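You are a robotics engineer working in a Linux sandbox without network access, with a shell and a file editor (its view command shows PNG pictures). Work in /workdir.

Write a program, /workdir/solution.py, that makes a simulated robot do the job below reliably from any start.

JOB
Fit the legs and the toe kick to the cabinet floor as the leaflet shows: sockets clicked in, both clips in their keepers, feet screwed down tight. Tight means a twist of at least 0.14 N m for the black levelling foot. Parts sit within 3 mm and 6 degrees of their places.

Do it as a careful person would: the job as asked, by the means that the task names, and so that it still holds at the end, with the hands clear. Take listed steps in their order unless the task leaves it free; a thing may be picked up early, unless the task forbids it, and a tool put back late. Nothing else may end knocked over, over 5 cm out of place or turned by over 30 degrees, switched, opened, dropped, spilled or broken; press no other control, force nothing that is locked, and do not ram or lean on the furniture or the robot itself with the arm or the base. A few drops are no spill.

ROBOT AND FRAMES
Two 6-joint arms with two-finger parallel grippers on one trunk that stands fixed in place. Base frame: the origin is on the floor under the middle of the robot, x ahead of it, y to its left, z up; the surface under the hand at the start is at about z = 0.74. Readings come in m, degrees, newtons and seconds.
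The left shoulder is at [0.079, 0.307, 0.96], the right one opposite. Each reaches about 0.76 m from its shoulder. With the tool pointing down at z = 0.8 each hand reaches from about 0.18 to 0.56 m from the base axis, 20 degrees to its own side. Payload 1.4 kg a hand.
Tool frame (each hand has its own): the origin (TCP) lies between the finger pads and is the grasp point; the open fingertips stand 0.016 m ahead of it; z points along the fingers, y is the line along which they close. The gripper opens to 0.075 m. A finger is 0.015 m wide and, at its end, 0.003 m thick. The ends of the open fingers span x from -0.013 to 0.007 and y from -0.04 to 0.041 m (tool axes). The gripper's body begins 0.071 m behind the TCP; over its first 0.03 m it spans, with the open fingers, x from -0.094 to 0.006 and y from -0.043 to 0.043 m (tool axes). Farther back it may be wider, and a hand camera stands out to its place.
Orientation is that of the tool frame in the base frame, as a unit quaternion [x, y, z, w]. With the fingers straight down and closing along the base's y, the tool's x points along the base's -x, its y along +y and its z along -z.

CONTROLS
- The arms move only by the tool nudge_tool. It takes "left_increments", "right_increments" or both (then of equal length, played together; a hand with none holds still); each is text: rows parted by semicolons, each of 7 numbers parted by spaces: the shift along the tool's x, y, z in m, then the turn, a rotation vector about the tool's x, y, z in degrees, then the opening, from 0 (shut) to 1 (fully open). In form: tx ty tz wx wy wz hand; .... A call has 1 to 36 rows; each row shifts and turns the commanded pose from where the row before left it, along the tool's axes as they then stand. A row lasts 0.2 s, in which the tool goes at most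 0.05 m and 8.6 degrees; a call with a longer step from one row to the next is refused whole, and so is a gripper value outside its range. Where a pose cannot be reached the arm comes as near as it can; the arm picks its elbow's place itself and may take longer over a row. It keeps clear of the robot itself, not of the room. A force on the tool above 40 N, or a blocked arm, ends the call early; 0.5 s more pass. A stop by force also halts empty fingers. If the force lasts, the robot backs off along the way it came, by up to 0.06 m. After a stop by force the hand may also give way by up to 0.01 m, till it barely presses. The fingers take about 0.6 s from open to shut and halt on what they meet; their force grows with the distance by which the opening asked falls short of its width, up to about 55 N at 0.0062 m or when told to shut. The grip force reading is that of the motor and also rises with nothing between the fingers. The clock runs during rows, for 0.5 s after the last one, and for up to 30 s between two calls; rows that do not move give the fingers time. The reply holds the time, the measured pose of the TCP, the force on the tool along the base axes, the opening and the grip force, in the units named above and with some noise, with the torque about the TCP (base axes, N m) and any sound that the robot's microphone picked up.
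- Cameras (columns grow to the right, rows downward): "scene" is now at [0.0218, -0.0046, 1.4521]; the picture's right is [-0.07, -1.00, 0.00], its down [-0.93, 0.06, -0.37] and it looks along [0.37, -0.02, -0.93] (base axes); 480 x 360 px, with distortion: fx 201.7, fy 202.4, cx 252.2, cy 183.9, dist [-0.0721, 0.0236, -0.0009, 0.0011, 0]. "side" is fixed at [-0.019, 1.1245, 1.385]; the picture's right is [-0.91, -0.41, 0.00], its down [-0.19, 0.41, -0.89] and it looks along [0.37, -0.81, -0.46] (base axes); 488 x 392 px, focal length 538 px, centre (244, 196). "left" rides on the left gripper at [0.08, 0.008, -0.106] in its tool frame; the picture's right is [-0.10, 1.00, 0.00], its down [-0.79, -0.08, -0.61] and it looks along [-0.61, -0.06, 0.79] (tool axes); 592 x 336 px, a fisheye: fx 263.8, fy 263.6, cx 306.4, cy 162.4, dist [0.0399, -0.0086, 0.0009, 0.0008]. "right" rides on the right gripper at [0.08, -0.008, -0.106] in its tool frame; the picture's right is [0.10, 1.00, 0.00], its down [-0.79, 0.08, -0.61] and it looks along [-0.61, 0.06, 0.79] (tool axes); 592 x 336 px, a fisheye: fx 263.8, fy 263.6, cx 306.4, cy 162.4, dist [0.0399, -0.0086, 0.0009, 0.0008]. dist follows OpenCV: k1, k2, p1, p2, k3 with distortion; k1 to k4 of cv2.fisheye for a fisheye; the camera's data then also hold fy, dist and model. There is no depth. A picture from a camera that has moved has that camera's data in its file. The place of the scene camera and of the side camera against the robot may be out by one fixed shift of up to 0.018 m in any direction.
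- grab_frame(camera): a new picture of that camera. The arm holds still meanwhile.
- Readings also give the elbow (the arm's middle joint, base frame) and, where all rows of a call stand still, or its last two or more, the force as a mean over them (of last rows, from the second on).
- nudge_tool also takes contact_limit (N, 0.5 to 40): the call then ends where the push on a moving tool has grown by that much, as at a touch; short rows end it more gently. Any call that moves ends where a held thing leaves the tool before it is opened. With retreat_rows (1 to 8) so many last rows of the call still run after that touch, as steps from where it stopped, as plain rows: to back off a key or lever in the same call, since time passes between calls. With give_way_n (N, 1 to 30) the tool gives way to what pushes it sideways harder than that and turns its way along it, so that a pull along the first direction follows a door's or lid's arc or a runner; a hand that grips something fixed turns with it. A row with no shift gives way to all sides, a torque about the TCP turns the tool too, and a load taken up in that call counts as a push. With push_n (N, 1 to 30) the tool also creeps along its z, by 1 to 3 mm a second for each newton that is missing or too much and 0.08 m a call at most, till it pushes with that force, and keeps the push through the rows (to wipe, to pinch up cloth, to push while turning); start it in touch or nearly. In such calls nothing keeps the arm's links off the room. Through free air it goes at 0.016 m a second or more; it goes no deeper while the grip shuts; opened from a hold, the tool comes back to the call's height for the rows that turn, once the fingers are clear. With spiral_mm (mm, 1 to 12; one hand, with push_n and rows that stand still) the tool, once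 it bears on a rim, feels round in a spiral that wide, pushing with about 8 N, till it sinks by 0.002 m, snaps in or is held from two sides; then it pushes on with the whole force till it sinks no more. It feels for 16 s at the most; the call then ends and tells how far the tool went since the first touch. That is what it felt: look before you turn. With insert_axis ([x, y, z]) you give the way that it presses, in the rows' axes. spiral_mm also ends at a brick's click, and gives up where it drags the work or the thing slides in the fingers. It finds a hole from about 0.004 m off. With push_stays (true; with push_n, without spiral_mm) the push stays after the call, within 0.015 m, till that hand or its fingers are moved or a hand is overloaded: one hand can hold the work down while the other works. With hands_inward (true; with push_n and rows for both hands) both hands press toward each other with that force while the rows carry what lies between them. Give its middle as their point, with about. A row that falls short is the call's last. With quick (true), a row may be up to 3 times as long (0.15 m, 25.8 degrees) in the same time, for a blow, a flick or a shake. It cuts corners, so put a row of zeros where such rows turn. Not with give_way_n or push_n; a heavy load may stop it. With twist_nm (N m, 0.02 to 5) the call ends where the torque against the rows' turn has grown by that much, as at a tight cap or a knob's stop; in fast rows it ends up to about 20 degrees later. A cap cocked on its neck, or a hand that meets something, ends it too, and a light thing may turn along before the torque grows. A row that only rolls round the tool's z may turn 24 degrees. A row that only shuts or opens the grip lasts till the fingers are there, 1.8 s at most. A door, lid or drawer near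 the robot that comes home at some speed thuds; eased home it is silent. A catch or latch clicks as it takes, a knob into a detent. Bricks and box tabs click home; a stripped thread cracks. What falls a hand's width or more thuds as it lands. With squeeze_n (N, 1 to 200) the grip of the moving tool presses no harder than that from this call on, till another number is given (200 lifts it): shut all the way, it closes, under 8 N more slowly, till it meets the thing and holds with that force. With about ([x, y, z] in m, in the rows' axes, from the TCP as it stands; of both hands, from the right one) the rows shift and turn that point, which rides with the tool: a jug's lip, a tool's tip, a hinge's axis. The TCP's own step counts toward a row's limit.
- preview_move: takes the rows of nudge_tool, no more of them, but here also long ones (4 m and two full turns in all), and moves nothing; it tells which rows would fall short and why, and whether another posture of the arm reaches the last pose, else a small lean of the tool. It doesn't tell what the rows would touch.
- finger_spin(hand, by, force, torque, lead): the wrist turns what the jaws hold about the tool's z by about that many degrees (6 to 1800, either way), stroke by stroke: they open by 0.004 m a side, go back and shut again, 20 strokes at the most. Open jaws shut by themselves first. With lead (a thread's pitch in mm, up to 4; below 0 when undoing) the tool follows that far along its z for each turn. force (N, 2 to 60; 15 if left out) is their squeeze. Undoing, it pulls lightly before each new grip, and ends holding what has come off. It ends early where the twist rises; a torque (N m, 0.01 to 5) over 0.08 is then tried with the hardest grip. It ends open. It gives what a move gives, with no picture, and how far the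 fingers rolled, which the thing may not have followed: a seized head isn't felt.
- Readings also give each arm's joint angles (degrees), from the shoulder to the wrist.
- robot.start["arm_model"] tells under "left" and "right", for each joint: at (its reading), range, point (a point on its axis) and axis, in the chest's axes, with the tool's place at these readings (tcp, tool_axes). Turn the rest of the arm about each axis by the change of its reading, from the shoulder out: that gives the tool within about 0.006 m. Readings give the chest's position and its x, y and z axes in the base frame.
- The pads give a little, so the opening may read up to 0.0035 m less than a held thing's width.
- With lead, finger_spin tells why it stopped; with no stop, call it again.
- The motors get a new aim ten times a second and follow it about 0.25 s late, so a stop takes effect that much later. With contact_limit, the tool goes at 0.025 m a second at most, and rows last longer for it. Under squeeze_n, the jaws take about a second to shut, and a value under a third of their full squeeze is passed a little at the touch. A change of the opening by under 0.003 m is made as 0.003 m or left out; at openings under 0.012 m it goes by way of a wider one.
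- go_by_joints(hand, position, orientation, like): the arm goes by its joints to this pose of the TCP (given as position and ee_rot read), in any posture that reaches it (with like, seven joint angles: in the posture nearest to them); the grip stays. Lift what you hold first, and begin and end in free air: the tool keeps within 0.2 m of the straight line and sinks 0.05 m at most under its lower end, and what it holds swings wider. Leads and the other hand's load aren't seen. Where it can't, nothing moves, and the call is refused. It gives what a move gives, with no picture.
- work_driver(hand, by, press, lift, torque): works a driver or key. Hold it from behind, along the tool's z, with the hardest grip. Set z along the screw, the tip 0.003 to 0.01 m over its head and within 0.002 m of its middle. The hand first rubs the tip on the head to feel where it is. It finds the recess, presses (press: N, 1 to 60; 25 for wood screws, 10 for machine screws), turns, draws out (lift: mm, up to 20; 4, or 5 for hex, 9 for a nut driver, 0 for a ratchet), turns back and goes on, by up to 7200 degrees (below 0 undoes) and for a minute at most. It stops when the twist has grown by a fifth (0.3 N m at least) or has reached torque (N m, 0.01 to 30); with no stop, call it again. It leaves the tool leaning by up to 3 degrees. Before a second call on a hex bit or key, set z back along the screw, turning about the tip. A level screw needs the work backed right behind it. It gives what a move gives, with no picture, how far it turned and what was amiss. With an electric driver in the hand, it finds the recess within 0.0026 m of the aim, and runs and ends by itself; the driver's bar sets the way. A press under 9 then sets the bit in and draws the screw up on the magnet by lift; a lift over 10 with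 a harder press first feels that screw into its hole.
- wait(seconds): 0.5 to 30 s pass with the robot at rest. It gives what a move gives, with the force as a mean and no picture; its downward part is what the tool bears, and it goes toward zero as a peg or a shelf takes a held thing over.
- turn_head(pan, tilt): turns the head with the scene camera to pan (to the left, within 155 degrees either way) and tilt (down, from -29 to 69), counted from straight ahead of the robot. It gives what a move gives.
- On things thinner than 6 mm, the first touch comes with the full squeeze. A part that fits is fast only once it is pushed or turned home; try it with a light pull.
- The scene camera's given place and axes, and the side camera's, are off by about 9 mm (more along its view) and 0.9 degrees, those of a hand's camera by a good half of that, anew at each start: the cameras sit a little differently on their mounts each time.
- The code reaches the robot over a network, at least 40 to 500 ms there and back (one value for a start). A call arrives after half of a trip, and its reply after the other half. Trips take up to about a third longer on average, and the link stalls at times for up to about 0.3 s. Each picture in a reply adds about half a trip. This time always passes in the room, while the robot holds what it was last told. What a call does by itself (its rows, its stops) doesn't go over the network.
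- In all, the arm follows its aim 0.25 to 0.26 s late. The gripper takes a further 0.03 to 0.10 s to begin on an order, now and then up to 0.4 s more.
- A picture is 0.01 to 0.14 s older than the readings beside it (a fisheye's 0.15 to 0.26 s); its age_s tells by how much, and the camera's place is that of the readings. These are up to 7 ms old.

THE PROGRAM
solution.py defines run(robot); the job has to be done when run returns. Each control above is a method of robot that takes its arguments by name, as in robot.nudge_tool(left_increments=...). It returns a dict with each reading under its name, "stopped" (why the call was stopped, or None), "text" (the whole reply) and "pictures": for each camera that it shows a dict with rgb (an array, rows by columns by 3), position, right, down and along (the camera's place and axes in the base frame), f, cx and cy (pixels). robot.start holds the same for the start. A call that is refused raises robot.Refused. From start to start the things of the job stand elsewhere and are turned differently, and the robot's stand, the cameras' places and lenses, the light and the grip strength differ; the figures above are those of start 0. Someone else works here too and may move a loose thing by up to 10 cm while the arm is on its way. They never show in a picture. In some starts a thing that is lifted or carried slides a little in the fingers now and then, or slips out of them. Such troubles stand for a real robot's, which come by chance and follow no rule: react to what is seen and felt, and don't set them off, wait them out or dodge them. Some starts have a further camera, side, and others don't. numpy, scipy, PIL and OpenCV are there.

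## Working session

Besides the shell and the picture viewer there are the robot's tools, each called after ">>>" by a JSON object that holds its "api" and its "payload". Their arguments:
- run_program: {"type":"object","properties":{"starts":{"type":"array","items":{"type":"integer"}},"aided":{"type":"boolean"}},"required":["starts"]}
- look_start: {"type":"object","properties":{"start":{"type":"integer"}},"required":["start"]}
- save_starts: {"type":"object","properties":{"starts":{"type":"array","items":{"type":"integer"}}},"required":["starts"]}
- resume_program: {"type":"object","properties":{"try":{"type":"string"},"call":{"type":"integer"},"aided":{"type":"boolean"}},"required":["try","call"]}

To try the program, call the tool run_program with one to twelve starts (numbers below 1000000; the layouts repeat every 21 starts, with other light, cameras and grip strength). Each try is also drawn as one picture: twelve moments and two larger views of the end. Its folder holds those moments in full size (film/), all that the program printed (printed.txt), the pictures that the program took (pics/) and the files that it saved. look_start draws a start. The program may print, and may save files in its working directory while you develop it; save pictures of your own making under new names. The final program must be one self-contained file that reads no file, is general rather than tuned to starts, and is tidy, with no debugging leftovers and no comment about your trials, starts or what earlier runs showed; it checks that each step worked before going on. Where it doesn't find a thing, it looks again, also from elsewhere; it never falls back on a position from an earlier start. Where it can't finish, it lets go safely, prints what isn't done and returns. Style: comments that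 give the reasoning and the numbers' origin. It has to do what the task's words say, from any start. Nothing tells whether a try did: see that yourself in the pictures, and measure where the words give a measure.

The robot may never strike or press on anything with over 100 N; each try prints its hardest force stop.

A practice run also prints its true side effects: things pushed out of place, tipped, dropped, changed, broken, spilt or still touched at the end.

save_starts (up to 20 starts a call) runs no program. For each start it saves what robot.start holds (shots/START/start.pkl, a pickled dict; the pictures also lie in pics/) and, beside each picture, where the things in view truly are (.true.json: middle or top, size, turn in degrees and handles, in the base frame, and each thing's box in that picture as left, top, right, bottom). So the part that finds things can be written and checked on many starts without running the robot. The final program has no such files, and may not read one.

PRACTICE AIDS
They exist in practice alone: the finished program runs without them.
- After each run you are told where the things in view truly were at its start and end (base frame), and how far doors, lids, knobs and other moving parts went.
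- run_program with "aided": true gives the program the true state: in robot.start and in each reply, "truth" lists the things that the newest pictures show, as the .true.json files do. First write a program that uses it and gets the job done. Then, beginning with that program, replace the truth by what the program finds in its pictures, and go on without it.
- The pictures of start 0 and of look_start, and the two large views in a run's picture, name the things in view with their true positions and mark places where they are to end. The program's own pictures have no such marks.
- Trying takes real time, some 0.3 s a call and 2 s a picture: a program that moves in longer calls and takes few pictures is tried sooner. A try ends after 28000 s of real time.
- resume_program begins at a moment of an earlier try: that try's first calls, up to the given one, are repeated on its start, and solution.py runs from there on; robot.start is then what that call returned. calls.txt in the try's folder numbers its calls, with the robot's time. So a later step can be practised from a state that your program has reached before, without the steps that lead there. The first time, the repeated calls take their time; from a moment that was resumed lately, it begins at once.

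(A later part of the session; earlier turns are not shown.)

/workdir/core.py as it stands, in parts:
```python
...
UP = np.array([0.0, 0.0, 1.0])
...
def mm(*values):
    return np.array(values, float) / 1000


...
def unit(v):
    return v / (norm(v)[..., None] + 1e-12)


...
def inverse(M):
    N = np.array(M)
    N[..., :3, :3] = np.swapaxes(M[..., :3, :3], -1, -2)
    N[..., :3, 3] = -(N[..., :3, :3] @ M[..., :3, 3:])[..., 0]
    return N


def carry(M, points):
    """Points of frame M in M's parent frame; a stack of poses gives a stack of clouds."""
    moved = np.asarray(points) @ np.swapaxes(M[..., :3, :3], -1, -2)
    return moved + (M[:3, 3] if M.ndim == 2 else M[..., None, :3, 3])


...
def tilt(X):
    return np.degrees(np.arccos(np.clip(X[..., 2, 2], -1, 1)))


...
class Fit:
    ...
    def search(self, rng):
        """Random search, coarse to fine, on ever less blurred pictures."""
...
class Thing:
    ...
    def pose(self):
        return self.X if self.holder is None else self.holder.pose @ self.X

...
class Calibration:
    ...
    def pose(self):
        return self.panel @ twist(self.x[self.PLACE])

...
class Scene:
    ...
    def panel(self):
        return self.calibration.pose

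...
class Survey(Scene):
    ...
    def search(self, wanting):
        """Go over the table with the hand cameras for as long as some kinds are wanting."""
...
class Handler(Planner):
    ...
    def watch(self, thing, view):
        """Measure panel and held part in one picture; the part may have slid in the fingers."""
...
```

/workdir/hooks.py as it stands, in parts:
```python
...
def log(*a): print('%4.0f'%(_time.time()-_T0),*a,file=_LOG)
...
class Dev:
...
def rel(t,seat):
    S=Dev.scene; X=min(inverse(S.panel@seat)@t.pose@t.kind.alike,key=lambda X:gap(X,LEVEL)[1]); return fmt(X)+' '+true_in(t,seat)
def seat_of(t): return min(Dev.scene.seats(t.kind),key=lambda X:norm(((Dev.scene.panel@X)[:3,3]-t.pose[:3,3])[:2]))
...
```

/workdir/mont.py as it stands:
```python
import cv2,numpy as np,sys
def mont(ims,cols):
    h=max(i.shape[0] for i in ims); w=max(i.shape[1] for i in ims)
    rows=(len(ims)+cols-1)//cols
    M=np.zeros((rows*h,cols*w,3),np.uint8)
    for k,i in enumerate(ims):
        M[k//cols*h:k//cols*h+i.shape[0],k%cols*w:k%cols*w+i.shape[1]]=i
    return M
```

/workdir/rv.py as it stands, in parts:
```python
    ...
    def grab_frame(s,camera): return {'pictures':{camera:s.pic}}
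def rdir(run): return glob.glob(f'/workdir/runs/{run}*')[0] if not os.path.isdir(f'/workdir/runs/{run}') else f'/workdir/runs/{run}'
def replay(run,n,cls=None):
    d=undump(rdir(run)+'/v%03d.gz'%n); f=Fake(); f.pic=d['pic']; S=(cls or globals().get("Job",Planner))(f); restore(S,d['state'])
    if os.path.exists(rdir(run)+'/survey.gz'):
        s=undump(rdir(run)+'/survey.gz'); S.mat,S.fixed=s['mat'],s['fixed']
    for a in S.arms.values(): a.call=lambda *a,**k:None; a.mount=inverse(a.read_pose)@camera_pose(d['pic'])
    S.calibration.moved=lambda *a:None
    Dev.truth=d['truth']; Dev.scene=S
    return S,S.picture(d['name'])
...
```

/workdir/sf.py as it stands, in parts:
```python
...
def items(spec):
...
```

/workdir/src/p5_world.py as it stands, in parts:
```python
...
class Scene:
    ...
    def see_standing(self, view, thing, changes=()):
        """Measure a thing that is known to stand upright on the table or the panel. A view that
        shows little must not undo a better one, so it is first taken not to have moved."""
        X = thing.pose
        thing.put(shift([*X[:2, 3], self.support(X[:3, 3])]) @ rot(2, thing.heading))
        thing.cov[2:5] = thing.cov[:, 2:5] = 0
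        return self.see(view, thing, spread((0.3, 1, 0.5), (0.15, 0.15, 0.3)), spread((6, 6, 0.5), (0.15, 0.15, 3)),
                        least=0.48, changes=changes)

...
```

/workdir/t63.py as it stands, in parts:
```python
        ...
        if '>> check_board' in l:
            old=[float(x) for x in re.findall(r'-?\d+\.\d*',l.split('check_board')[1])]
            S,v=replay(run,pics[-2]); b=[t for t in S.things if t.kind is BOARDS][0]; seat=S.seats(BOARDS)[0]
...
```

```bash
cd /workdir && sed -i 's/spread((0.3, 1, 0.5), (0.15, 0.15, 0.3))/spread((0.1, 1, 0.5), (0.15, 0.15, 0.3))/' src/p5_world.py && python3 build.py && python3 t63.py 048_start117 048_start115 047_start110 047_start105 2>&1 | tail -1; for r in 116 117; do echo == $r; awk '/== STEP/{n++} n==3{print} /TROUBLE/{exit}' runs/048_start$r/log.txt | grep -E "watch|work|plan|grasped|picture" | sed 's/  */ /g' | cut -c1-170; done
```

```text
[ 0.8 -0.1 -0.6 -0.2] [2.7 0.5 0.6 0.3]
== 116
 183 plan socket [ 629 -307 758] right c4.8 g52 w0.3 lean30 room10 roll44 -> lean30 room17 roll31 [376 151 758] final 0.0s
 186 picture 24 right call 105
 188 plan socket [ 630 -305 756] right c5.0 g52 w0.3 lean30 room10 roll44 -> lean30 room17 roll31 [376 151 758] final 0.0s
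 193 >> grasped socket w42.7 call 113
 198 picture 25 right call 116
 199 >> watch 25 q0.64 [ 4.3 0.6 43.9] [-0.5 -0.3 0.4] TRUE [ 2.7 1. 42.5] y-0 t0
 202 picture 26 right call 119
 203 >> watch 26 q0.67 [ 1. 0.5 17.4] [ 0.9 -0.8 -0.3] TRUE [-1.3 -0.1 16.5] y-0 t1
 206 >> work 122 [-1.5 -1.4 9.4] [-0.5 0.5 0.2] F [-0.7 -2.4 16.5] T [-0.27, -0.01, 0.03] w42.7
 207 >> work 123 [-3.7 -0.7 15.3] [-0.4 1. 0.2] F [1.5 0. 0. ] T [0.07, -0.04, 0.03] w42.7
 209 picture 27 right call 125
 210 >> watch 27 q0.67 [-2. 1.2 14.1] [-0.3 -0.2 -0.3] TRUE [-4.3 0.8 13.5] y-0 t0
 220 >> work 131 [-3.3 -0.4 8.4] [-0.2 1. -0.2] F [-1.1 -1.2 16.6] T [-0.2, 0.01, 0.02] w42.7
 221 >> work 132 [-3.1 -1. 12.5] [-0.3 1.1 -0.2] F [ 1.1 2.1 -2.5] T [0.12, 0.01, 0.0] w42.7
 223 picture 28 right call 134
 224 >> watch 28 q0.66 [-3.9 -1.4 12.2] [-0.4 -1.1 0.1] TRUE [-5.3 -1.2 11.5] y-0 t1
 230 >> work 140 [ 0.7 -1.2 8.2] [-0.7 0.4 -0.2] F [-1.5 -3.4 14.2] T [-0.25, -0.01, -0.01] w42.7
 231 >> work 141 [-1.2 0. 13.5] [-0.5 0.7 -0.2] F [-1.1 0.3 -1.6] T [0.04, -0.02, 0.01] w42.7
 233 picture 29 right call 143
 233 >> watch 29 q0.64 [-1.1 -0.8 14.1] [-0.6 -0.6 -0.1] TRUE [-3.3 -1.2 12.5] y-0 t1
 239 >> work 146 [-3.4 -1.2 8.3] [-0.7 0.7 -0.2] F [-1.8 -3.2 12.6] T [-0.21, -0.03, -0.01] w42.7
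 240 >> work 147 [-4.6 -1. 14.5] [-0.8 0.8 -0.1] F [-1.2 -0.6 -1.2] T [0.02, -0.03, 0.01] w42.7
 241 picture 30 right call 149
 242 >> watch 30 q0.62 [-4.4 -1.2 14.8] [-0.5 -0.5 -0.2] TRUE [-7.2 -1.3 13.5] y-0 t1
 246 >> work 154 [-2.5 -1.7 8.3] [-1. 0.2 -0.1] F [-4.7 -6.1 15.6] T [-0.27, -0.06, 0.07] w42.7
 247 >> work 155 [-4.7 -0.6 14.2] [-0.9 0.8 0.1] F [ 0.4 0.5 -1.5] T [0.06, -0.01, 0.0] w42.7
 248 picture 31 right call 157
 249 >> watch 31 q0.64 [-5.2 -0.3 13.5] [-1.4 -0.6 0.6] TRUE [-6.3 -0.3 12.5] y-0 t1
 257 >> work 161 [ 0.2 -2.4 7.5] [-0.8 0.1 0.3] F [-1.3 -3.4 12.9] T [-0.18, 0.02, 0.02] w42.7
 258 >> work 162 [-1.1 -1.6 13.2] [-0.9 0.5 0.2] F [-1.7 -1.3 -1.7] T [0.05, -0.04, 0.03] w42.7
== 117
 167 plan socket [ 572 -544 755] right c3.9 g51 w0.3 lean23 room8 roll27 -> lean22 room24 roll41 [374 68 758] final 0.0s
 171 picture 23 right call 97
 173 plan socket [ 573 -545 757] right c4.3 g51 w0.3 lean22 room7 roll27 -> lean22 room24 roll41 [374 68 758] final 0.1s
 179 >> grasped socket w42.8 call 105
 186 picture 24 right call 109
 186 >> watch 24 q0.65 [-2.3 1.5 41.7] [-0.7 1.2 -1.5] TRUE [-0.1 1.8 40.5] y-1 t1
 191 picture 25 right call 114
 191 >> watch 25 q0.66 [ 0.3 -0.3 18.1] [ 0.3 -0.2 0.1] TRUE [ 2.9 0.9 16.5] y-0 t1
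 194 >> work 116 [0.2 1.6 9.7] [ 0.1 -0.2 -0.4] F [-0.6 -1.9 20.8] T [-0.33, 0.06, 0.02] w42.8
 195 >> work 117 [ 1.8 1.4 14.2] [ 0.3 -0.5 -0.2] F [-0.2 -0.6 -0.8] T [0.0, -0.03, 0.0] w42.8
 196 picture 26 right call 119
 197 >> watch 26 q0.65 [ 0.8 0.2 13.1] [ 0.3 1.3 -0.4] TRUE [ 2.9 0.9 11.5] y-0 t0
 204 >> work 122 [2.2 1.6 8.8] [ 0.3 -0.9 -0.3] F [-1.6 -2.7 20.8] T [-0.29, 0.03, 0.08] w42.8
 205 >> work 123 [ 3.6 -0.5 14.7] [ 0.2 -1.2 -0.3] F [ 2.1 0.7 -1. ] T [0.07, 0.02, -0.01] w42.5
 206 picture 27 right call 125
 207 >> watch 27 q0.64 [ 3.2 -0.4 15. ] [ 0.1 0.1 -0.4] TRUE [ 5.9 -0.1 13.5] y-0 t0
 211 >> work 129 [-1.2 0.5 9. ] [ 0.5 -0.2 -0.2] F [-2.8 -3.8 19.2] T [-0.32, 0.05, 0.04] w42.8
 212 >> work 130 [ 0.3 -0.9 13.3] [ 0.5 -0.7 -0.2] F [ 1.8 2. -1.7] T [0.0, -0.02, -0.01] w42.5
 214 picture 28 right call 132
 215 >> watch 28 q0.65 [ 0.1 -0.7 13.5] [ 0.4 0.4 -0.4] TRUE [ 2.9 -0.1 11.5] y-0 t0
 221 >> work 135 [6. 0.1 9.5] [ 0.1 -0.8 -0.3] F [-1.5 -2.3 16.4] T [-0.19, 0.06, 0.02] w42.5
 222 >> work 136 [ 5. 0.6 13.5] [ 0.5 -0.6 -0.3] F [ 1.3 2.2 -2.2] T [0.05, 0.01, -0.01] w42.5
 223 picture 29 right call 138
 224 >> watch 29 q0.62 [ 5.8 1.6 12.8] [0.5 1.8 0.4] TRUE [ 7.8 3. 11.5] y-0 t1
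 228 >> work 142 [1.5 2.3 8.2] [ 0.6 -0.3 -0.2] F [-1.4 -4.3 19.3] T [-0.34, 0.03, 0.06] w42.8
 229 >> work 143 [ 3.6 0.7 13.3] [ 0.5 -0.7 -0.2] F [ 3.6 2.6 -1.6] T [0.02, -0.02, -0.02] w42.8
 230 picture 30 right call 145
 231 >> watch 30 q0.65 [ 3. 0.1 13. ] [0.7 0.4 0. ] TRUE [ 3.9 -0.1 12.5] y-0 t0
 240 >> work 151 [-0.9 2.3 7.9] [ 0.9 -0.1 -0.6] F [-2. -2.9 16.2] T [-0.41, 0.08, -0.04] w42.8
 241 >> work 152 [ 0.6 0.7 13.2] [ 0.7 -0.6 -0.8] F [ 2.3 1.8 -1.3] T [0.02, 0.02, -0.01] w42.8
```

```bash
cd /workdir && cat > t64.py <<'E'
# offline replay of watch pictures: error along the sight, across, z
from rv import *
import rv,re,time; rv.log=lambda *a:None
kind=sys.argv[1]; R={}
for run in sys.argv[2:]:
  for dd in sorted(glob.glob(f'/workdir/runs/{run}*')):
    run=dd.split('/')[-1]; k=None; g=0
    for l in open(dd+'/log.txt'):
        m=re.search(r'>> grasped (\w+)',l)
        if m: k=m[1]; g+=1; c=0
        m=re.search(r'>> watch (\d+)',l)
        if m and k==kind:
            c+=1
            if c!=2: continue
            S,v=replay(run,int(m[1])); t=S.arms[v.name].load
            try: ok=S.watch(t,v)
            except Trouble: print(run,m[1],'trouble'); continue
            seat=seat_of(t); s=rel(t,seat); n=[float(x) for x in re.findall(r'-?\d+\.\d*',s)]
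            X=inverse(S.panel@seat)@t.pose; c0={'socket':(0,0,5.5),'leg':(0,0,39),'foot':(0,0,15.5),'clip':(0,-11,10)}[kind]
            e=carry(X,mm(*c0))*1000-c0-n[6:9]
            eye=carry(inverse(S.panel@seat),v.pose[:3,3]); u=unit(eye*[1,1,0]); w=np.cross(UP,u)
            ang=abs(np.degrees(np.arctan(u[1]/u[0]))); lean=180-tilt(t.holder.pose)
            print(run,m[1],ok,'az%.0f lean%.0f el%.0f'%(ang,lean,np.degrees(np.arcsin(unit(eye-X[:3,3])[2]))),'toward %.1f across %.1f z %.1f'%(e@u,e@w,e[2]),'q%.2f w%.1f'%(Dev.last.quality,v.width*1000))
            R.setdefault((ang>45),[]).append([e@u,e@w,e[2]])
for k,r in R.items(): print(k,len(r),np.mean(r,0),np.std(r,0))
E
python3 t64.py socket 047 048 2>&1 | sort -k4,4 | cut -c1-110
```

```text
True 59 [-0.1  0.2  0.6] [0.8 0.4 0.6]
False 8 [1.  0.3 0.5] [1.1 0.5 0.5]
047_start111 20 True az2 lean31 el30 toward -0.8 across 0.7 z -0.1 q0.72 w42.0
048_start115 32 True az2 lean23 el39 toward 0.4 across -0.1 z 0.7 q0.69 w41.1
048_start116 17 True az2 lean31 el28 toward 0.8 across 0.2 z 1.0 q0.69 w42.5
047_start105 34 True az3 lean31 el30 toward 1.8 across 0.8 z 0.5 q0.64 w40.8
047_start109 27 True az4 lean16 el44 toward -0.3 across 1.0 z -0.2 q0.71 w41.0
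048_start116 26 True az4 lean30 el30 toward 2.0 across -0.5 z 0.3 q0.66 w42.7
048_start114 34 True az6 lean24 el38 toward 1.9 across -0.0 z 1.0 q0.68 w41.2
048_start117 25 True az6 lean23 el36 toward 2.3 across 0.6 z 0.9 q0.60 w42.8
048_start116 40 True az81 lean0 el57 toward -0.4 across 0.6 z 0.3 q0.70 w41.0
047_start111 24 True az82 lean1 el57 toward 0.3 across 0.1 z 1.3 q0.68 w40.8
048_start114 38 True az82 lean0 el60 toward -0.2 across 0.2 z 0.5 q0.69 w40.9
047_start105 24 True az83 lean31 el29 toward 0.7 across 0.2 z 1.2 q0.69 w41.0
047_start106 39 True az83 lean1 el58 toward -1.1 across -0.2 z 0.9 q0.69 w41.0
047_start108 28 True az83 lean1 el57 toward -0.9 across -0.2 z -0.0 q0.63 w41.0
047_start110 32 True az83 lean1 el58 toward -0.6 across 0.4 z 1.3 q0.68 w41.1
048_start113 27 True az83 lean1 el56 toward 0.5 across -0.2 z 0.4 q0.65 w40.9
048_start113 34 True az83 lean1 el56 toward -0.6 across 0.2 z 0.7 q0.67 w40.9
048_start117 41 True az83 lean1 el57 toward -0.6 across 0.4 z 0.5 q0.66 w41.0
047_start106 27 True az84 lean7 el53 toward -0.2 across 0.1 z 1.3 q0.70 w41.0
047_start107 16 True az84 lean2 el58 toward 0.3 across 0.3 z 1.6 q0.70 w40.9
047_start109 33 True az84 lean1 el57 toward -1.0 across 0.2 z -0.6 q0.64 w41.0
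048_start113 16 True az84 lean7 el51 toward -0.5 across -0.0 z 0.6 q0.67 w40.9
048_start113 23 True az84 lean7 el50 toward -0.3 across -0.1 z 0.8 q0.65 w40.9
048_start116 22 True az84 lean8 el51 toward 0.1 across 0.3 z 0.4 q0.69 w41.0
048_start117 21 True az84 lean8 el52 toward -0.4 across 1.0 z 0.3 q0.69 w41.0
048_start140 33 True az84 lean23 el37 toward 0.8 across 1.0 z 0.9 q0.64 w40.9
047_start107 26 True az85 lean0 el58 toward 0.1 across 0.5 z 1.3 q0.69 w40.9
047_start108 22 True az85 lean16 el44 toward -0.8 across 0.2 z 0.1 q0.63 w41.0
047_start110 20 True az85 lean24 el36 toward 0.2 across 0.0 z 1.0 q0.65 w41.1
047_start110 40 True az85 lean8 el49 toward 0.0 across -0.4 z -0.1 q0.70 w41.1
048_start114 29 True az85 lean16 el45 toward -0.3 across 0.1 z 0.3 q0.67 w40.9
048_start116 36 True az85 lean24 el36 toward 0.5 across 0.4 z 1.4 q0.64 w41.0
048_start117 35 True az85 lean8 el51 toward -0.6 across -0.1 z 0.2 q0.72 w41.0
048_start125 27 True az85 lean0 el58 toward 1.0 across 0.2 z 1.1 q0.71 w40.9
048_start140 23 True az85 lean30 el30 toward 0.7 across 1.1 z 0.2 q0.70 w40.9
047_start105 29 True az86 lean24 el37 toward -0.2 across 0.3 z 0.2 q0.67 w41.0
047_start105 54 True az86 lean1 el58 toward 0.4 across -0.6 z 0.7 q0.68 w41.0
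047_start109 23 True az86 lean7 el51 toward -1.6 across 0.1 z -0.9 q0.67 w41.0
047_start111 16 True az86 lean24 el35 toward 1.2 across 0.0 z 0.9 q0.66 w41.0
047_start119 34 True az86 lean1 el59 toward 0.9 across 0.3 z 1.3 q0.70 w40.9
048_start112 23 True az86 lean24 el38 toward 0.2 across 0.1 z 0.9 q0.62 w41.0
048_start115 24 True az86 lean31 el31 toward 0.5 across 0.4 z 1.1 q0.64 w41.0
048_start115 38 True az86 lean8 el54 toward -1.1 across 0.5 z -0.3 q0.66 w41.0
048_start117 17 True az86 lean32 el29 toward 0.2 across 0.4 z 1.2 q0.69 w41.0
048_start125 15 True az86 lean24 el35 toward 2.0 across 0.4 z 1.0 q0.70 w40.9
047_start105 45 True az87 lean29 el32 toward -1.0 across -0.6 z 0.8 q0.63 w41.1
047_start107 20 True az87 lean8 el51 toward -0.6 across -0.2 z 0.3 q0.69 w40.9
047_start107 30 True az87 lean24 el35 toward 0.2 across -0.6 z 0.9 q0.61 w40.9
047_start110 26 True az87 lean31 el28 toward -0.1 across -0.4 z 0.7 q0.68 w41.1
047_start111 30 True az87 lean2 el58 toward -0.6 across 0.1 z -0.1 q0.69 w40.8
047_start119 24 True az87 lean16 el44 toward 1.0 across 0.2 z 1.3 q0.71 w40.9
047_start119 42 True az87 lean9 el49 toward -0.2 across -0.1 z -0.1 q0.66 w40.9
048_start112 17 True az87 lean16 el43 toward -1.3 across 0.2 z -0.0 q0.69 w40.8
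048_start112 27 True az87 lean0 el57 toward -1.1 across 0.3 z -0.2 q0.68 w40.8
048_start140 42 True az87 lean9 el50 toward 1.5 across 0.1 z 0.3 q0.62 w40.9
047_start106 19 True az88 lean24 el36 toward -0.0 across -0.1 z 0.2 q0.69 w41.0
047_start108 16 True az88 lean16 el44 toward 0.8 across 0.2 z 1.1 q0.70 w41.0
047_start108 34 True az88 lean1 el58 toward 0.4 across 0.2 z 0.6 q0.73 w41.0
047_start109 19 True az88 lean38 el22 toward -1.2 across 0.1 z -0.6 q0.55 w41.0
048_start112 31 True az88 lean24 el35 toward -1.4 across 0.2 z 0.7 q0.63 w41.0
048_start115 28 True az88 lean31 el32 toward -1.6 across 0.8 z -0.2 q0.66 w41.1
048_start125 23 True az88 lean23 el39 toward 0.3 across 0.3 z 0.5 q0.70 w41.2
048_start125 33 True az88 lean10 el51 toward 0.2 across -0.9 z -0.2 q0.70 w40.9
048_start140 27 True az88 lean31 el30 toward 0.6 across 1.3 z 0.3 q0.64 w40.9
047_start106 33 True az89 lean32 el29 toward 0.4 across 0.2 z 1.1 q0.69 w40.6
047_start119 28 True az89 lean32 el28 toward 0.2 across 0.0 z 0.3 q0.67 w40.9
048_start114 25 True az89 lean25 el35 toward 0.4 across 0.7 z 1.0 q0.62 w40.9
```

```bash
cd /workdir && f(){ grep -B$2 -m$3 "TROUBLE $4" runs/048_start$1/log.txt | grep -E "watch|work|plan|grasped|measure|TROU|settle|learn" | sed 's/  */ /g' | cut -c1-175; }; echo 115; f 115 34 2 "the clip is" | grep -vE "learn|settle"; echo 113; f 113 16 1 "the left"; echo 116; f 116 22 1 "the panel"
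```

```text
115
 494 plan clip [293 -74 751] left c2.9 g289 w0.0 lean15 room26 roll13 -> lean15 room28 roll13 [470 172 780] final 0.0s
 501 >> grasped clip w40.6 call 392
 506 >> watch 65 q0.74 [-2.3 -5.4 86.4] [-0.5 0.2 1.2] TRUE [-2.1 -6.2 87. ] y1 t0
 509 >> watch 66 q0.75 [-1.1 0.3 67.8] [ 1.4 0. -0.8] TRUE [-2.4 -1.2 67. ] y-1 t0
 518 >> work 403 [-2.6 -1.5 51.8] [-0.5 0.8 -1.3] F [-0.7 0.2 1. ] T [0.03, 0.03, 0.01] w40.6
 520 >> work 404 [-2.3 0. 16.6] [-0.3 0.4 -1.3] F [-1.2 0.2 1.2] T [0.04, 0.01, 0.0] w40.6
 522 >> work 405 [-1.1 -0.9 -0.4] [-0.2 0.3 -1.3] F [-4.5 0.2 6.5] T [-0.05, -0.09, 0.01] w40.6
 527 >> measure 67 True q0.79 [-0.8 -1.3 3.9] [ 0.7 1.3 -1.9] TRUE [-0.4 -1.1 0. ] y-1 t0
 530 >> measure 68 True q0.74 [ 1.2 -1.1 4.2] [-0.1 -0.7 -0.9] TRUE [-0.4 -1.1 0. ] y-1 t0
 533 >> measure 69 True q0.72 [ 0.8 -1.3 5.7] [-0.2 -1.2 -1.5] TRUE [-0.3 -1.2 0. ] y-1 t0
 533 !! TROUBLE the clip is not in its place call 416 pic 69 attempt step check
 596 plan clip [459 172 795] left c3.0 g288 w0.0 lean8 room24 roll14 -> lean7 room24 roll13 [471 172 780] final 0.0s
 600 >> grasped clip w40.8 call 469
 603 >> watch 79 q0.72 [-1.3 -5.1 83.3] [0.8 0.3 1.1] TRUE [-2. -5.4 81. ] y1 t0
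 606 >> watch 80 q0.60 [ 0.9 -0.1 70. ] [ 0.7 -0.5 1.6] TRUE [ 0.6 -0.3 69. ] y2 t1
 619 >> work 481 [-1.8 1.1 51.3] [0.3 0.8 1.2] F [-0.1 0.9 0.1] T [0.04, 0.07, -0.03] w40.8
 621 >> work 482 [-1.5 -0.2 17.2] [0. 0.8 1.2] F [-0.1 0. 1.2] T [0.02, 0.01, 0.0] w40.8
 623 >> work 483 [-1.1 -0.3 1.5] [-0.1 0.5 1.2] F [1.1 0.3 9.5] T [-0.03, -0.16, -0.03] w40.8
 628 >> measure 81 True q0.77 [-0.8 -0.4 5.5] [0.1 1.6 0.3] TRUE [0.6 0.7 0. ] y1 t0
 631 >> measure 82 True q0.80 [ 1.4 -0.1 5.2] [-0.5 0.2 1.8] TRUE [0.6 0.8 0. ] y1 t0
 634 >> measure 83 True q0.77 [ 0.5 -0.9 6.3] [-0.7 0.6 1.4] TRUE [0.6 0.7 0. ] y1 t0
 634 !! TROUBLE the clip is not in its place call 494 pic 83 attempt step check
113
 663 settle 1 [0.8 1. 0. ] [ 0. -0.1 0.1] F7
 665 >> grasped clip w40.7 call 493
 671 learn panel_in q0.94 s0.94 n98 [-0.9 -0.8 1. ] [-0.1 0.2 -0. ] off [ 0.6 0.7 0.3 1. -2.7 -1. ] panel err [-0.1 -0.5 -0.2] -0.3
 671 >> watch 78 q0.68 [122.8 103.4 4.7] [-1. -0.3 41.4] TRUE [130.3 106. 6. ] y41 t1
 674 settle 1 [-0.3 0.1 1.1] [ 0.4 0.5 -1.1] F4
 682 plan clip [454 54 766] left c2.3 g287 w0.0 lean0 room16 roll73 -> lean0 room27 roll24 [352 173 780] final 0.0s
 689 learn panel_in q0.95 s0.95 n179 [-0.1 1.1 -0.3] [ 0. -0.1 0.1] off [-0.1 0.4 0.4 -3.2 0.3 -2. ] panel err [ 0.1 -0.4 -0.2] -0.3
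 691 plan clip [454 53 768] left c2.3 g287 w0.0 lean0 room15 roll73 -> lean0 room27 roll24 [352 173 780] final 0.0s
 692 settle 1 [-0.4 -0.3 0.4] [ 0.1 -0.6 -1.2] F2
 697 !! TROUBLE the left hand has met something call 516 pic 79 attempt step fit_clip bring carry_out grasp close_on settle
116
 912 plan foot [590 250 757] left c9.8 g26 w0.0 lean15 room12 roll6 -> lean15 room27 roll44 [380 0 758] STAGE 0.3s
 915 learn panel_in q0.95 s0.95 n81 [-1.4 1.6 -0.3] [0.1 0.1 0.2] off [ 0.5 0.7 0.6 1.7 -2.1 -0.1] panel err [ 0.8 0.7 -0.1] 0.1
 916 plan foot [591 250 757] left c11.2 g29 w0.0 lean38 room29 roll6 -> lean37 room15 roll-1 [ 497 -110 827] final 0.2s
 919 learn panel_in q0.92 s0.92 n49 [0.3 0.2 0.5] [ 0.1 0.1 -0. ] off [ 0.6 0.7 0.7 1.6 -1.9 -0.1] panel err [ 0.9 0.6 -0.1] 0.1
 919 plan foot [589 250 758] left c10.1 g29 w0.0 lean38 room29 roll6 -> lean37 room15 roll-1 [ 497 -111 827] final 0.2s
 921 settle 2 [0.4 1.1 0.1] [ 0.2 -0. -0.2] F2
 922 settle 1 [-1. -0.1 -0.5] [-0.3 0.4 0. ] F2
 924 >> grasped foot w46.6 call 688
 929 learn panel_in q0.52 s0.52 n35 [0.4 2. 0.9] [ 0.2 -0.1 0.1] off [ 0.5 0.7 0.7 1.7 -2. -0.1] panel err [ 1.1 0.4 -0.1] 0.1
 930 >> watch 103 q0.61 [-4.4 2. 36.5] [ 1.2 -0.4 1.3] TRUE [-1.3 4.9 37.1] y3 t1
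 931 settle 1 [1.3 1.4 0.4] [ 0.9 -0.3 0.3] F2
 934 >> watch 104 q0.66 [ 1.4 -1.3 21.5] [-0.3 -0.8 -0.3] TRUE [ 2.8 4. 21.1] y1 t2
 934 !! TROUBLE the panel is not where it was call 694 pic 104 attempt step fit_foot enter line_up
```

```bash
cd /workdir && S=3 CROP=190,150,220,170 C=3 python3 rv.py 048_start115 67 68 69 && cp tmp/a.png tmp/b.png && S=1.67 python3 rv.py 048_start113 79 80 && python3 -c "
import cv2,numpy as np
a,b=cv2.imread('tmp/b.png'),cv2.imread('tmp/a.png'); w=min(a.shape[1],b.shape[1])
cv2.imwrite('tmp/a.png',np.vstack([a[:,:w],b[:,:w]]))"; grep -A12 "picture 79 " runs/048_start113/log.txt | sed 's/  */ /g' | cut -c1-200
```

```text
 689 picture 79 left call 510
 689 learn panel_in q0.95 s0.95 n179 [-0.1 1.1 -0.3] [ 0. -0.1 0.1] off [-0.1 0.4 0.4 -3.2 0.3 -2. ] panel err [ 0.1 -0.4 -0.2] -0.3
 690 see True q0.85 s0.85 n134 c0.90 [ 0.4 -1.1 1.3] [-1.1 0.3 0.3] clip [ 1 -1 -1] y0 t1/0 d0.19
 690 see True q0.57 s0.57 n28 c0.87 [-0.7 0.7 0.2] [-0.1 -0. 0. ] foot [-4 -4 1] y0 t0/0 d0.30
 691 plan clip [454 53 768] left c2.3 g287 w0.0 lean0 room15 roll73 -> lean0 room27 roll24 [352 173 780] final 0.0s
 692 settle 1 [-0.4 -0.3 0.4] [ 0.1 -0.6 -1.2] F2
 697 !! TROUBLE the left hand has met something call 516 pic 79 attempt step fit_clip bring carry_out grasp close_on settle
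 697 CHECKPOINT 516
 701 picture 80 scene call 518
 701 learn panel_in q0.91 s0.90 n284 [ 0.4 -0.7 -0.2] [ 0. -0.1 0.2] off panel err [-0.3 -0.2 -0.2] -0.2
 701 CHECKPOINT 518
 701 == STEP clip [351. 173.] call 518 t1029 cpu80
 701 plan clip [454 53 768] left c2.9 g103 w0.5 lean0 room11 roll45 -> lean0 room28 roll-2 [351 173 780] final 0.0s
```

View /workdir/tmp/a.png

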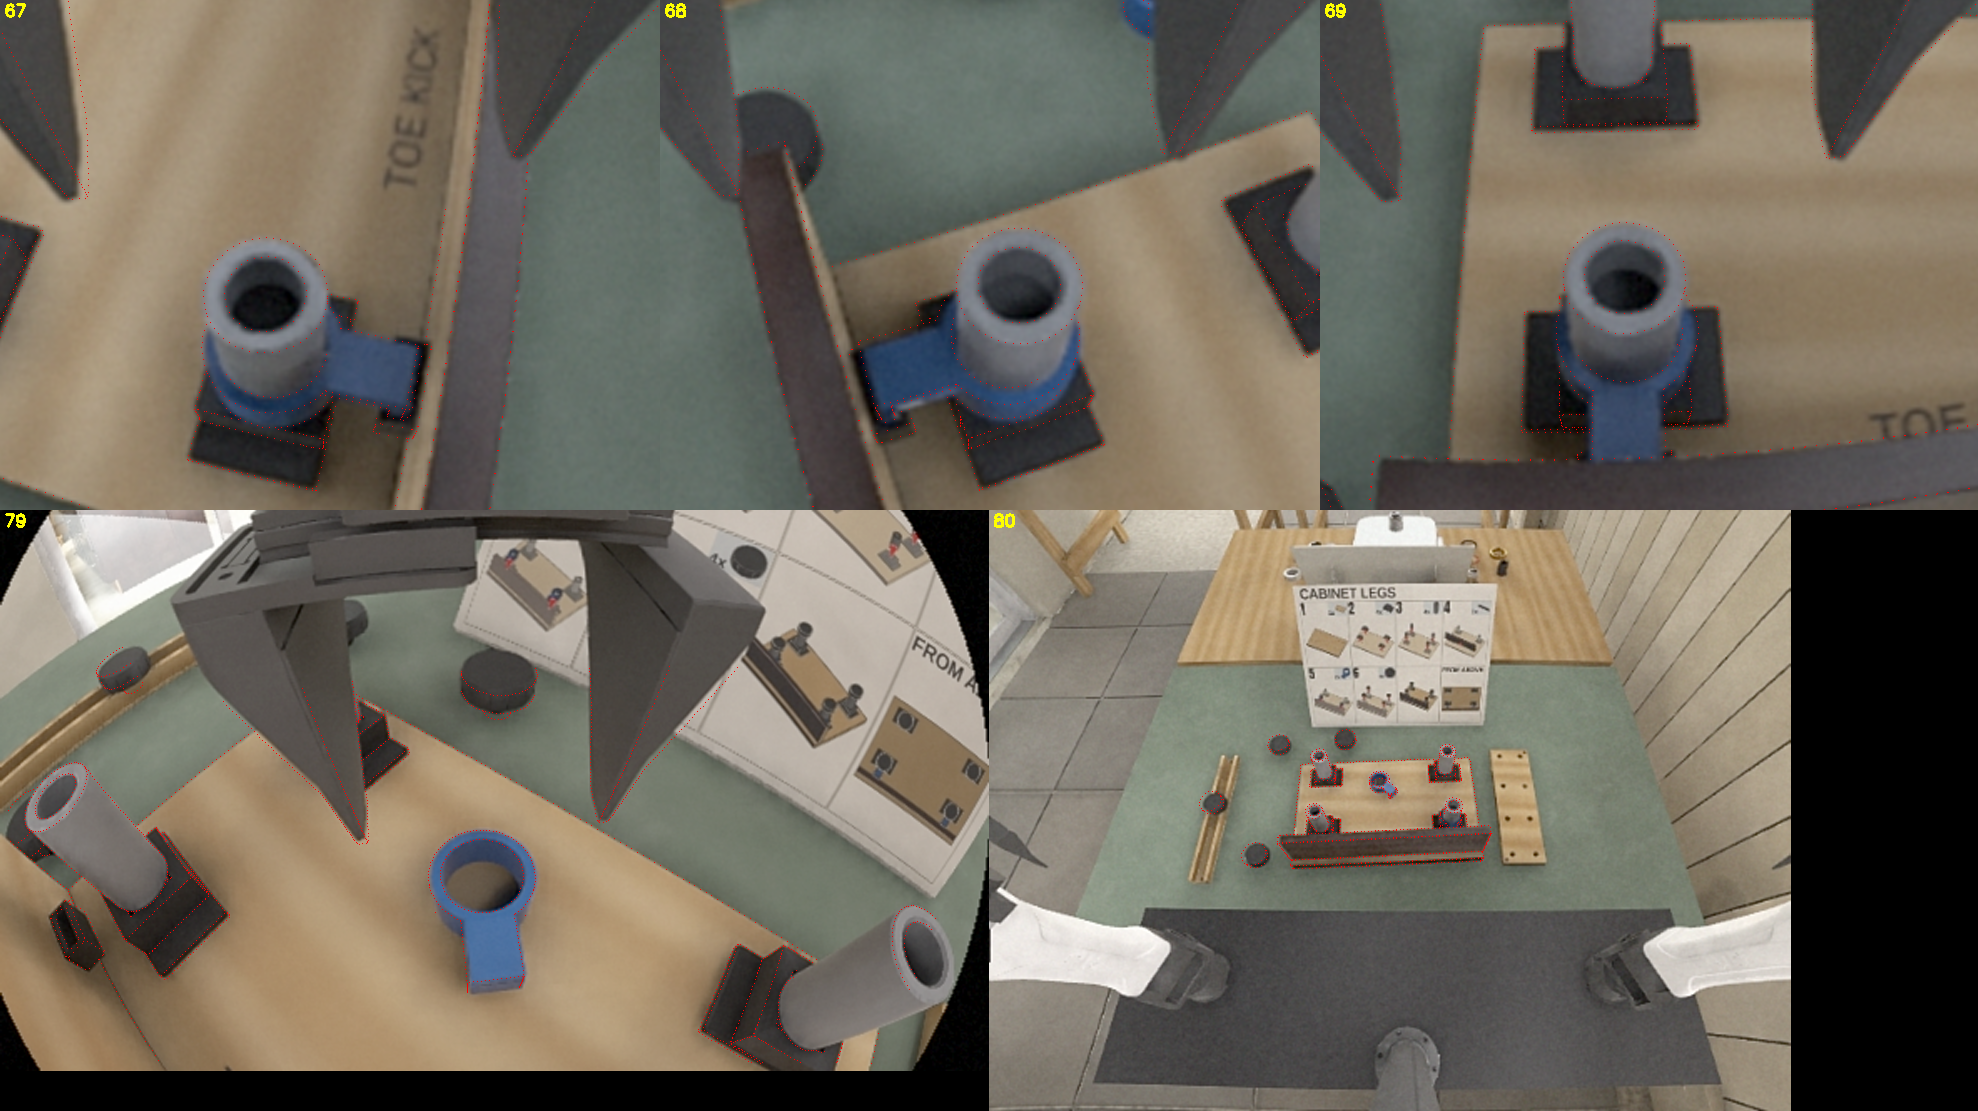

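```bash
cd /workdir && ls && wc -l src/* && cp -r src src_048b && cat build.py && cat ed.py && cat g.sh
```

```text
__pycache__
b1.py
b2.py
b3.py
b4.py
b5.py
build.py
c1.py
c2.py
c3.py
cam.py
core.py
d1.py
d2.py
dev.py
e1.py
e2.py
e3.py
e4.py
e5.py
e6.py
e7.py
e8.py
e9.py
ed.py
ed1.py
ed10.py
ed11.py
ed12.py
ed13.py
ed14.py
ed15.py
ed16.py
ed17.py
ed18.py
ed19.py
ed2.py
ed3.py
ed4.py
ed5.py
ed6.py
ed7.py
ed8.py
ed9.py
fs.py
g.sh
hooks.py
kin.py
lg.sh
lint.py
mont.py
mv.py
pics
rect.py
rs.py
rs2.py
runs
rv.py
sf.py
shapefit.py
shapes.py
sheet.py
shots
solution.py
src
src_031
src_038
src_040
src_047
src_v1
st.py
start0
survey.gz
t1.py
t10.py
t11.py
t12.py
t13.py
t14.py
t2.py
t20.py
t21.py
t22.py
t23.py
t24.py
t25.py
t3.py
t30.py
t31.py
t32.py
t33.py
t34.py
t35.py
t36.py
t37.py
t38.py
t39.py
t4.py
t40.py
t41.py
t42.py
t43.py
t44.py
t45.py
t46.py
t47.py
t48.py
t49.py
t5.py
t50.py
t51.py
t52.py
t53.py
t54.py
t55.py
t56.py
t57.py
t58.py
t6.py
t60.py
t61.py
t62.py
t63.py
t64.py
t7.py
t8.py
t9.py
tmp
tp.py
u1.py
u2.py
u3.py
u4.py
up.py
ut.py
vis.py
z.py
zc.py
   194 src/p1_geometry.py
   194 src/p2_shapes.py
   336 src/p3_vision.py
   150 src/p4_kinds.py
   537 src/p5_world.py
   233 src/p6_arm.py
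   108 src/p7_survey.py
   279 src/p8_plan.py
   680 src/p9_job.py
  2711 total
import glob,sys
src=''.join(open(f).read() for f in sorted(glob.glob('/workdir/src/p*.py')))
open('/workdir/core.py','w').write(src)
if len(sys.argv)>1:
    open('/workdir/solution.py','w').write(src if sys.argv[1]=='final' else src+'\n\n'+open('/workdir/hooks.py').read()+'\n'+(open(sys.argv[1]).read() if sys.argv[1]!='dev' else ''))
import glob
def sub(a,b,n=1):
    fs=[f for f in glob.glob('/workdir/src/p*.py') if a in open(f).read()]
    assert len(fs)==1,(fs,a)
    s=open(fs[0]).read(); assert n==0 or s.count(a)==n,(s.count(a),a); open(fs[0],'w').write(s.replace(a,b))
def cut(a,b,new):
    """replace from the start of a up to (not including) b"""
    fs=[f for f in glob.glob('/workdir/src/p*.py') if a in open(f).read()]
    assert len(fs)==1,(fs,a)
    s=open(fs[0]).read(); i=s.index(a); j=len(s) if b is None else s.index(b,i+1); open(fs[0],'w').write(s[:i]+new+s[j:])
#!/bin/bash
# g.sh [run] [pattern]: marked lines of the newest (or given) run
r=${1:-$(ls runs | sort | tail -1)}
for d in runs/$r*; do echo "== $d"; grep -E "${2:->>|call [0-9]+ [nfw]|Trace|Error|Trouble|CHECK}" $d/log.txt | sed 's/  */ /g; s/\[ /[/g; s/ \]/]/g' | cut -c1-${W:-200} | tail -${N:-150}; done
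```

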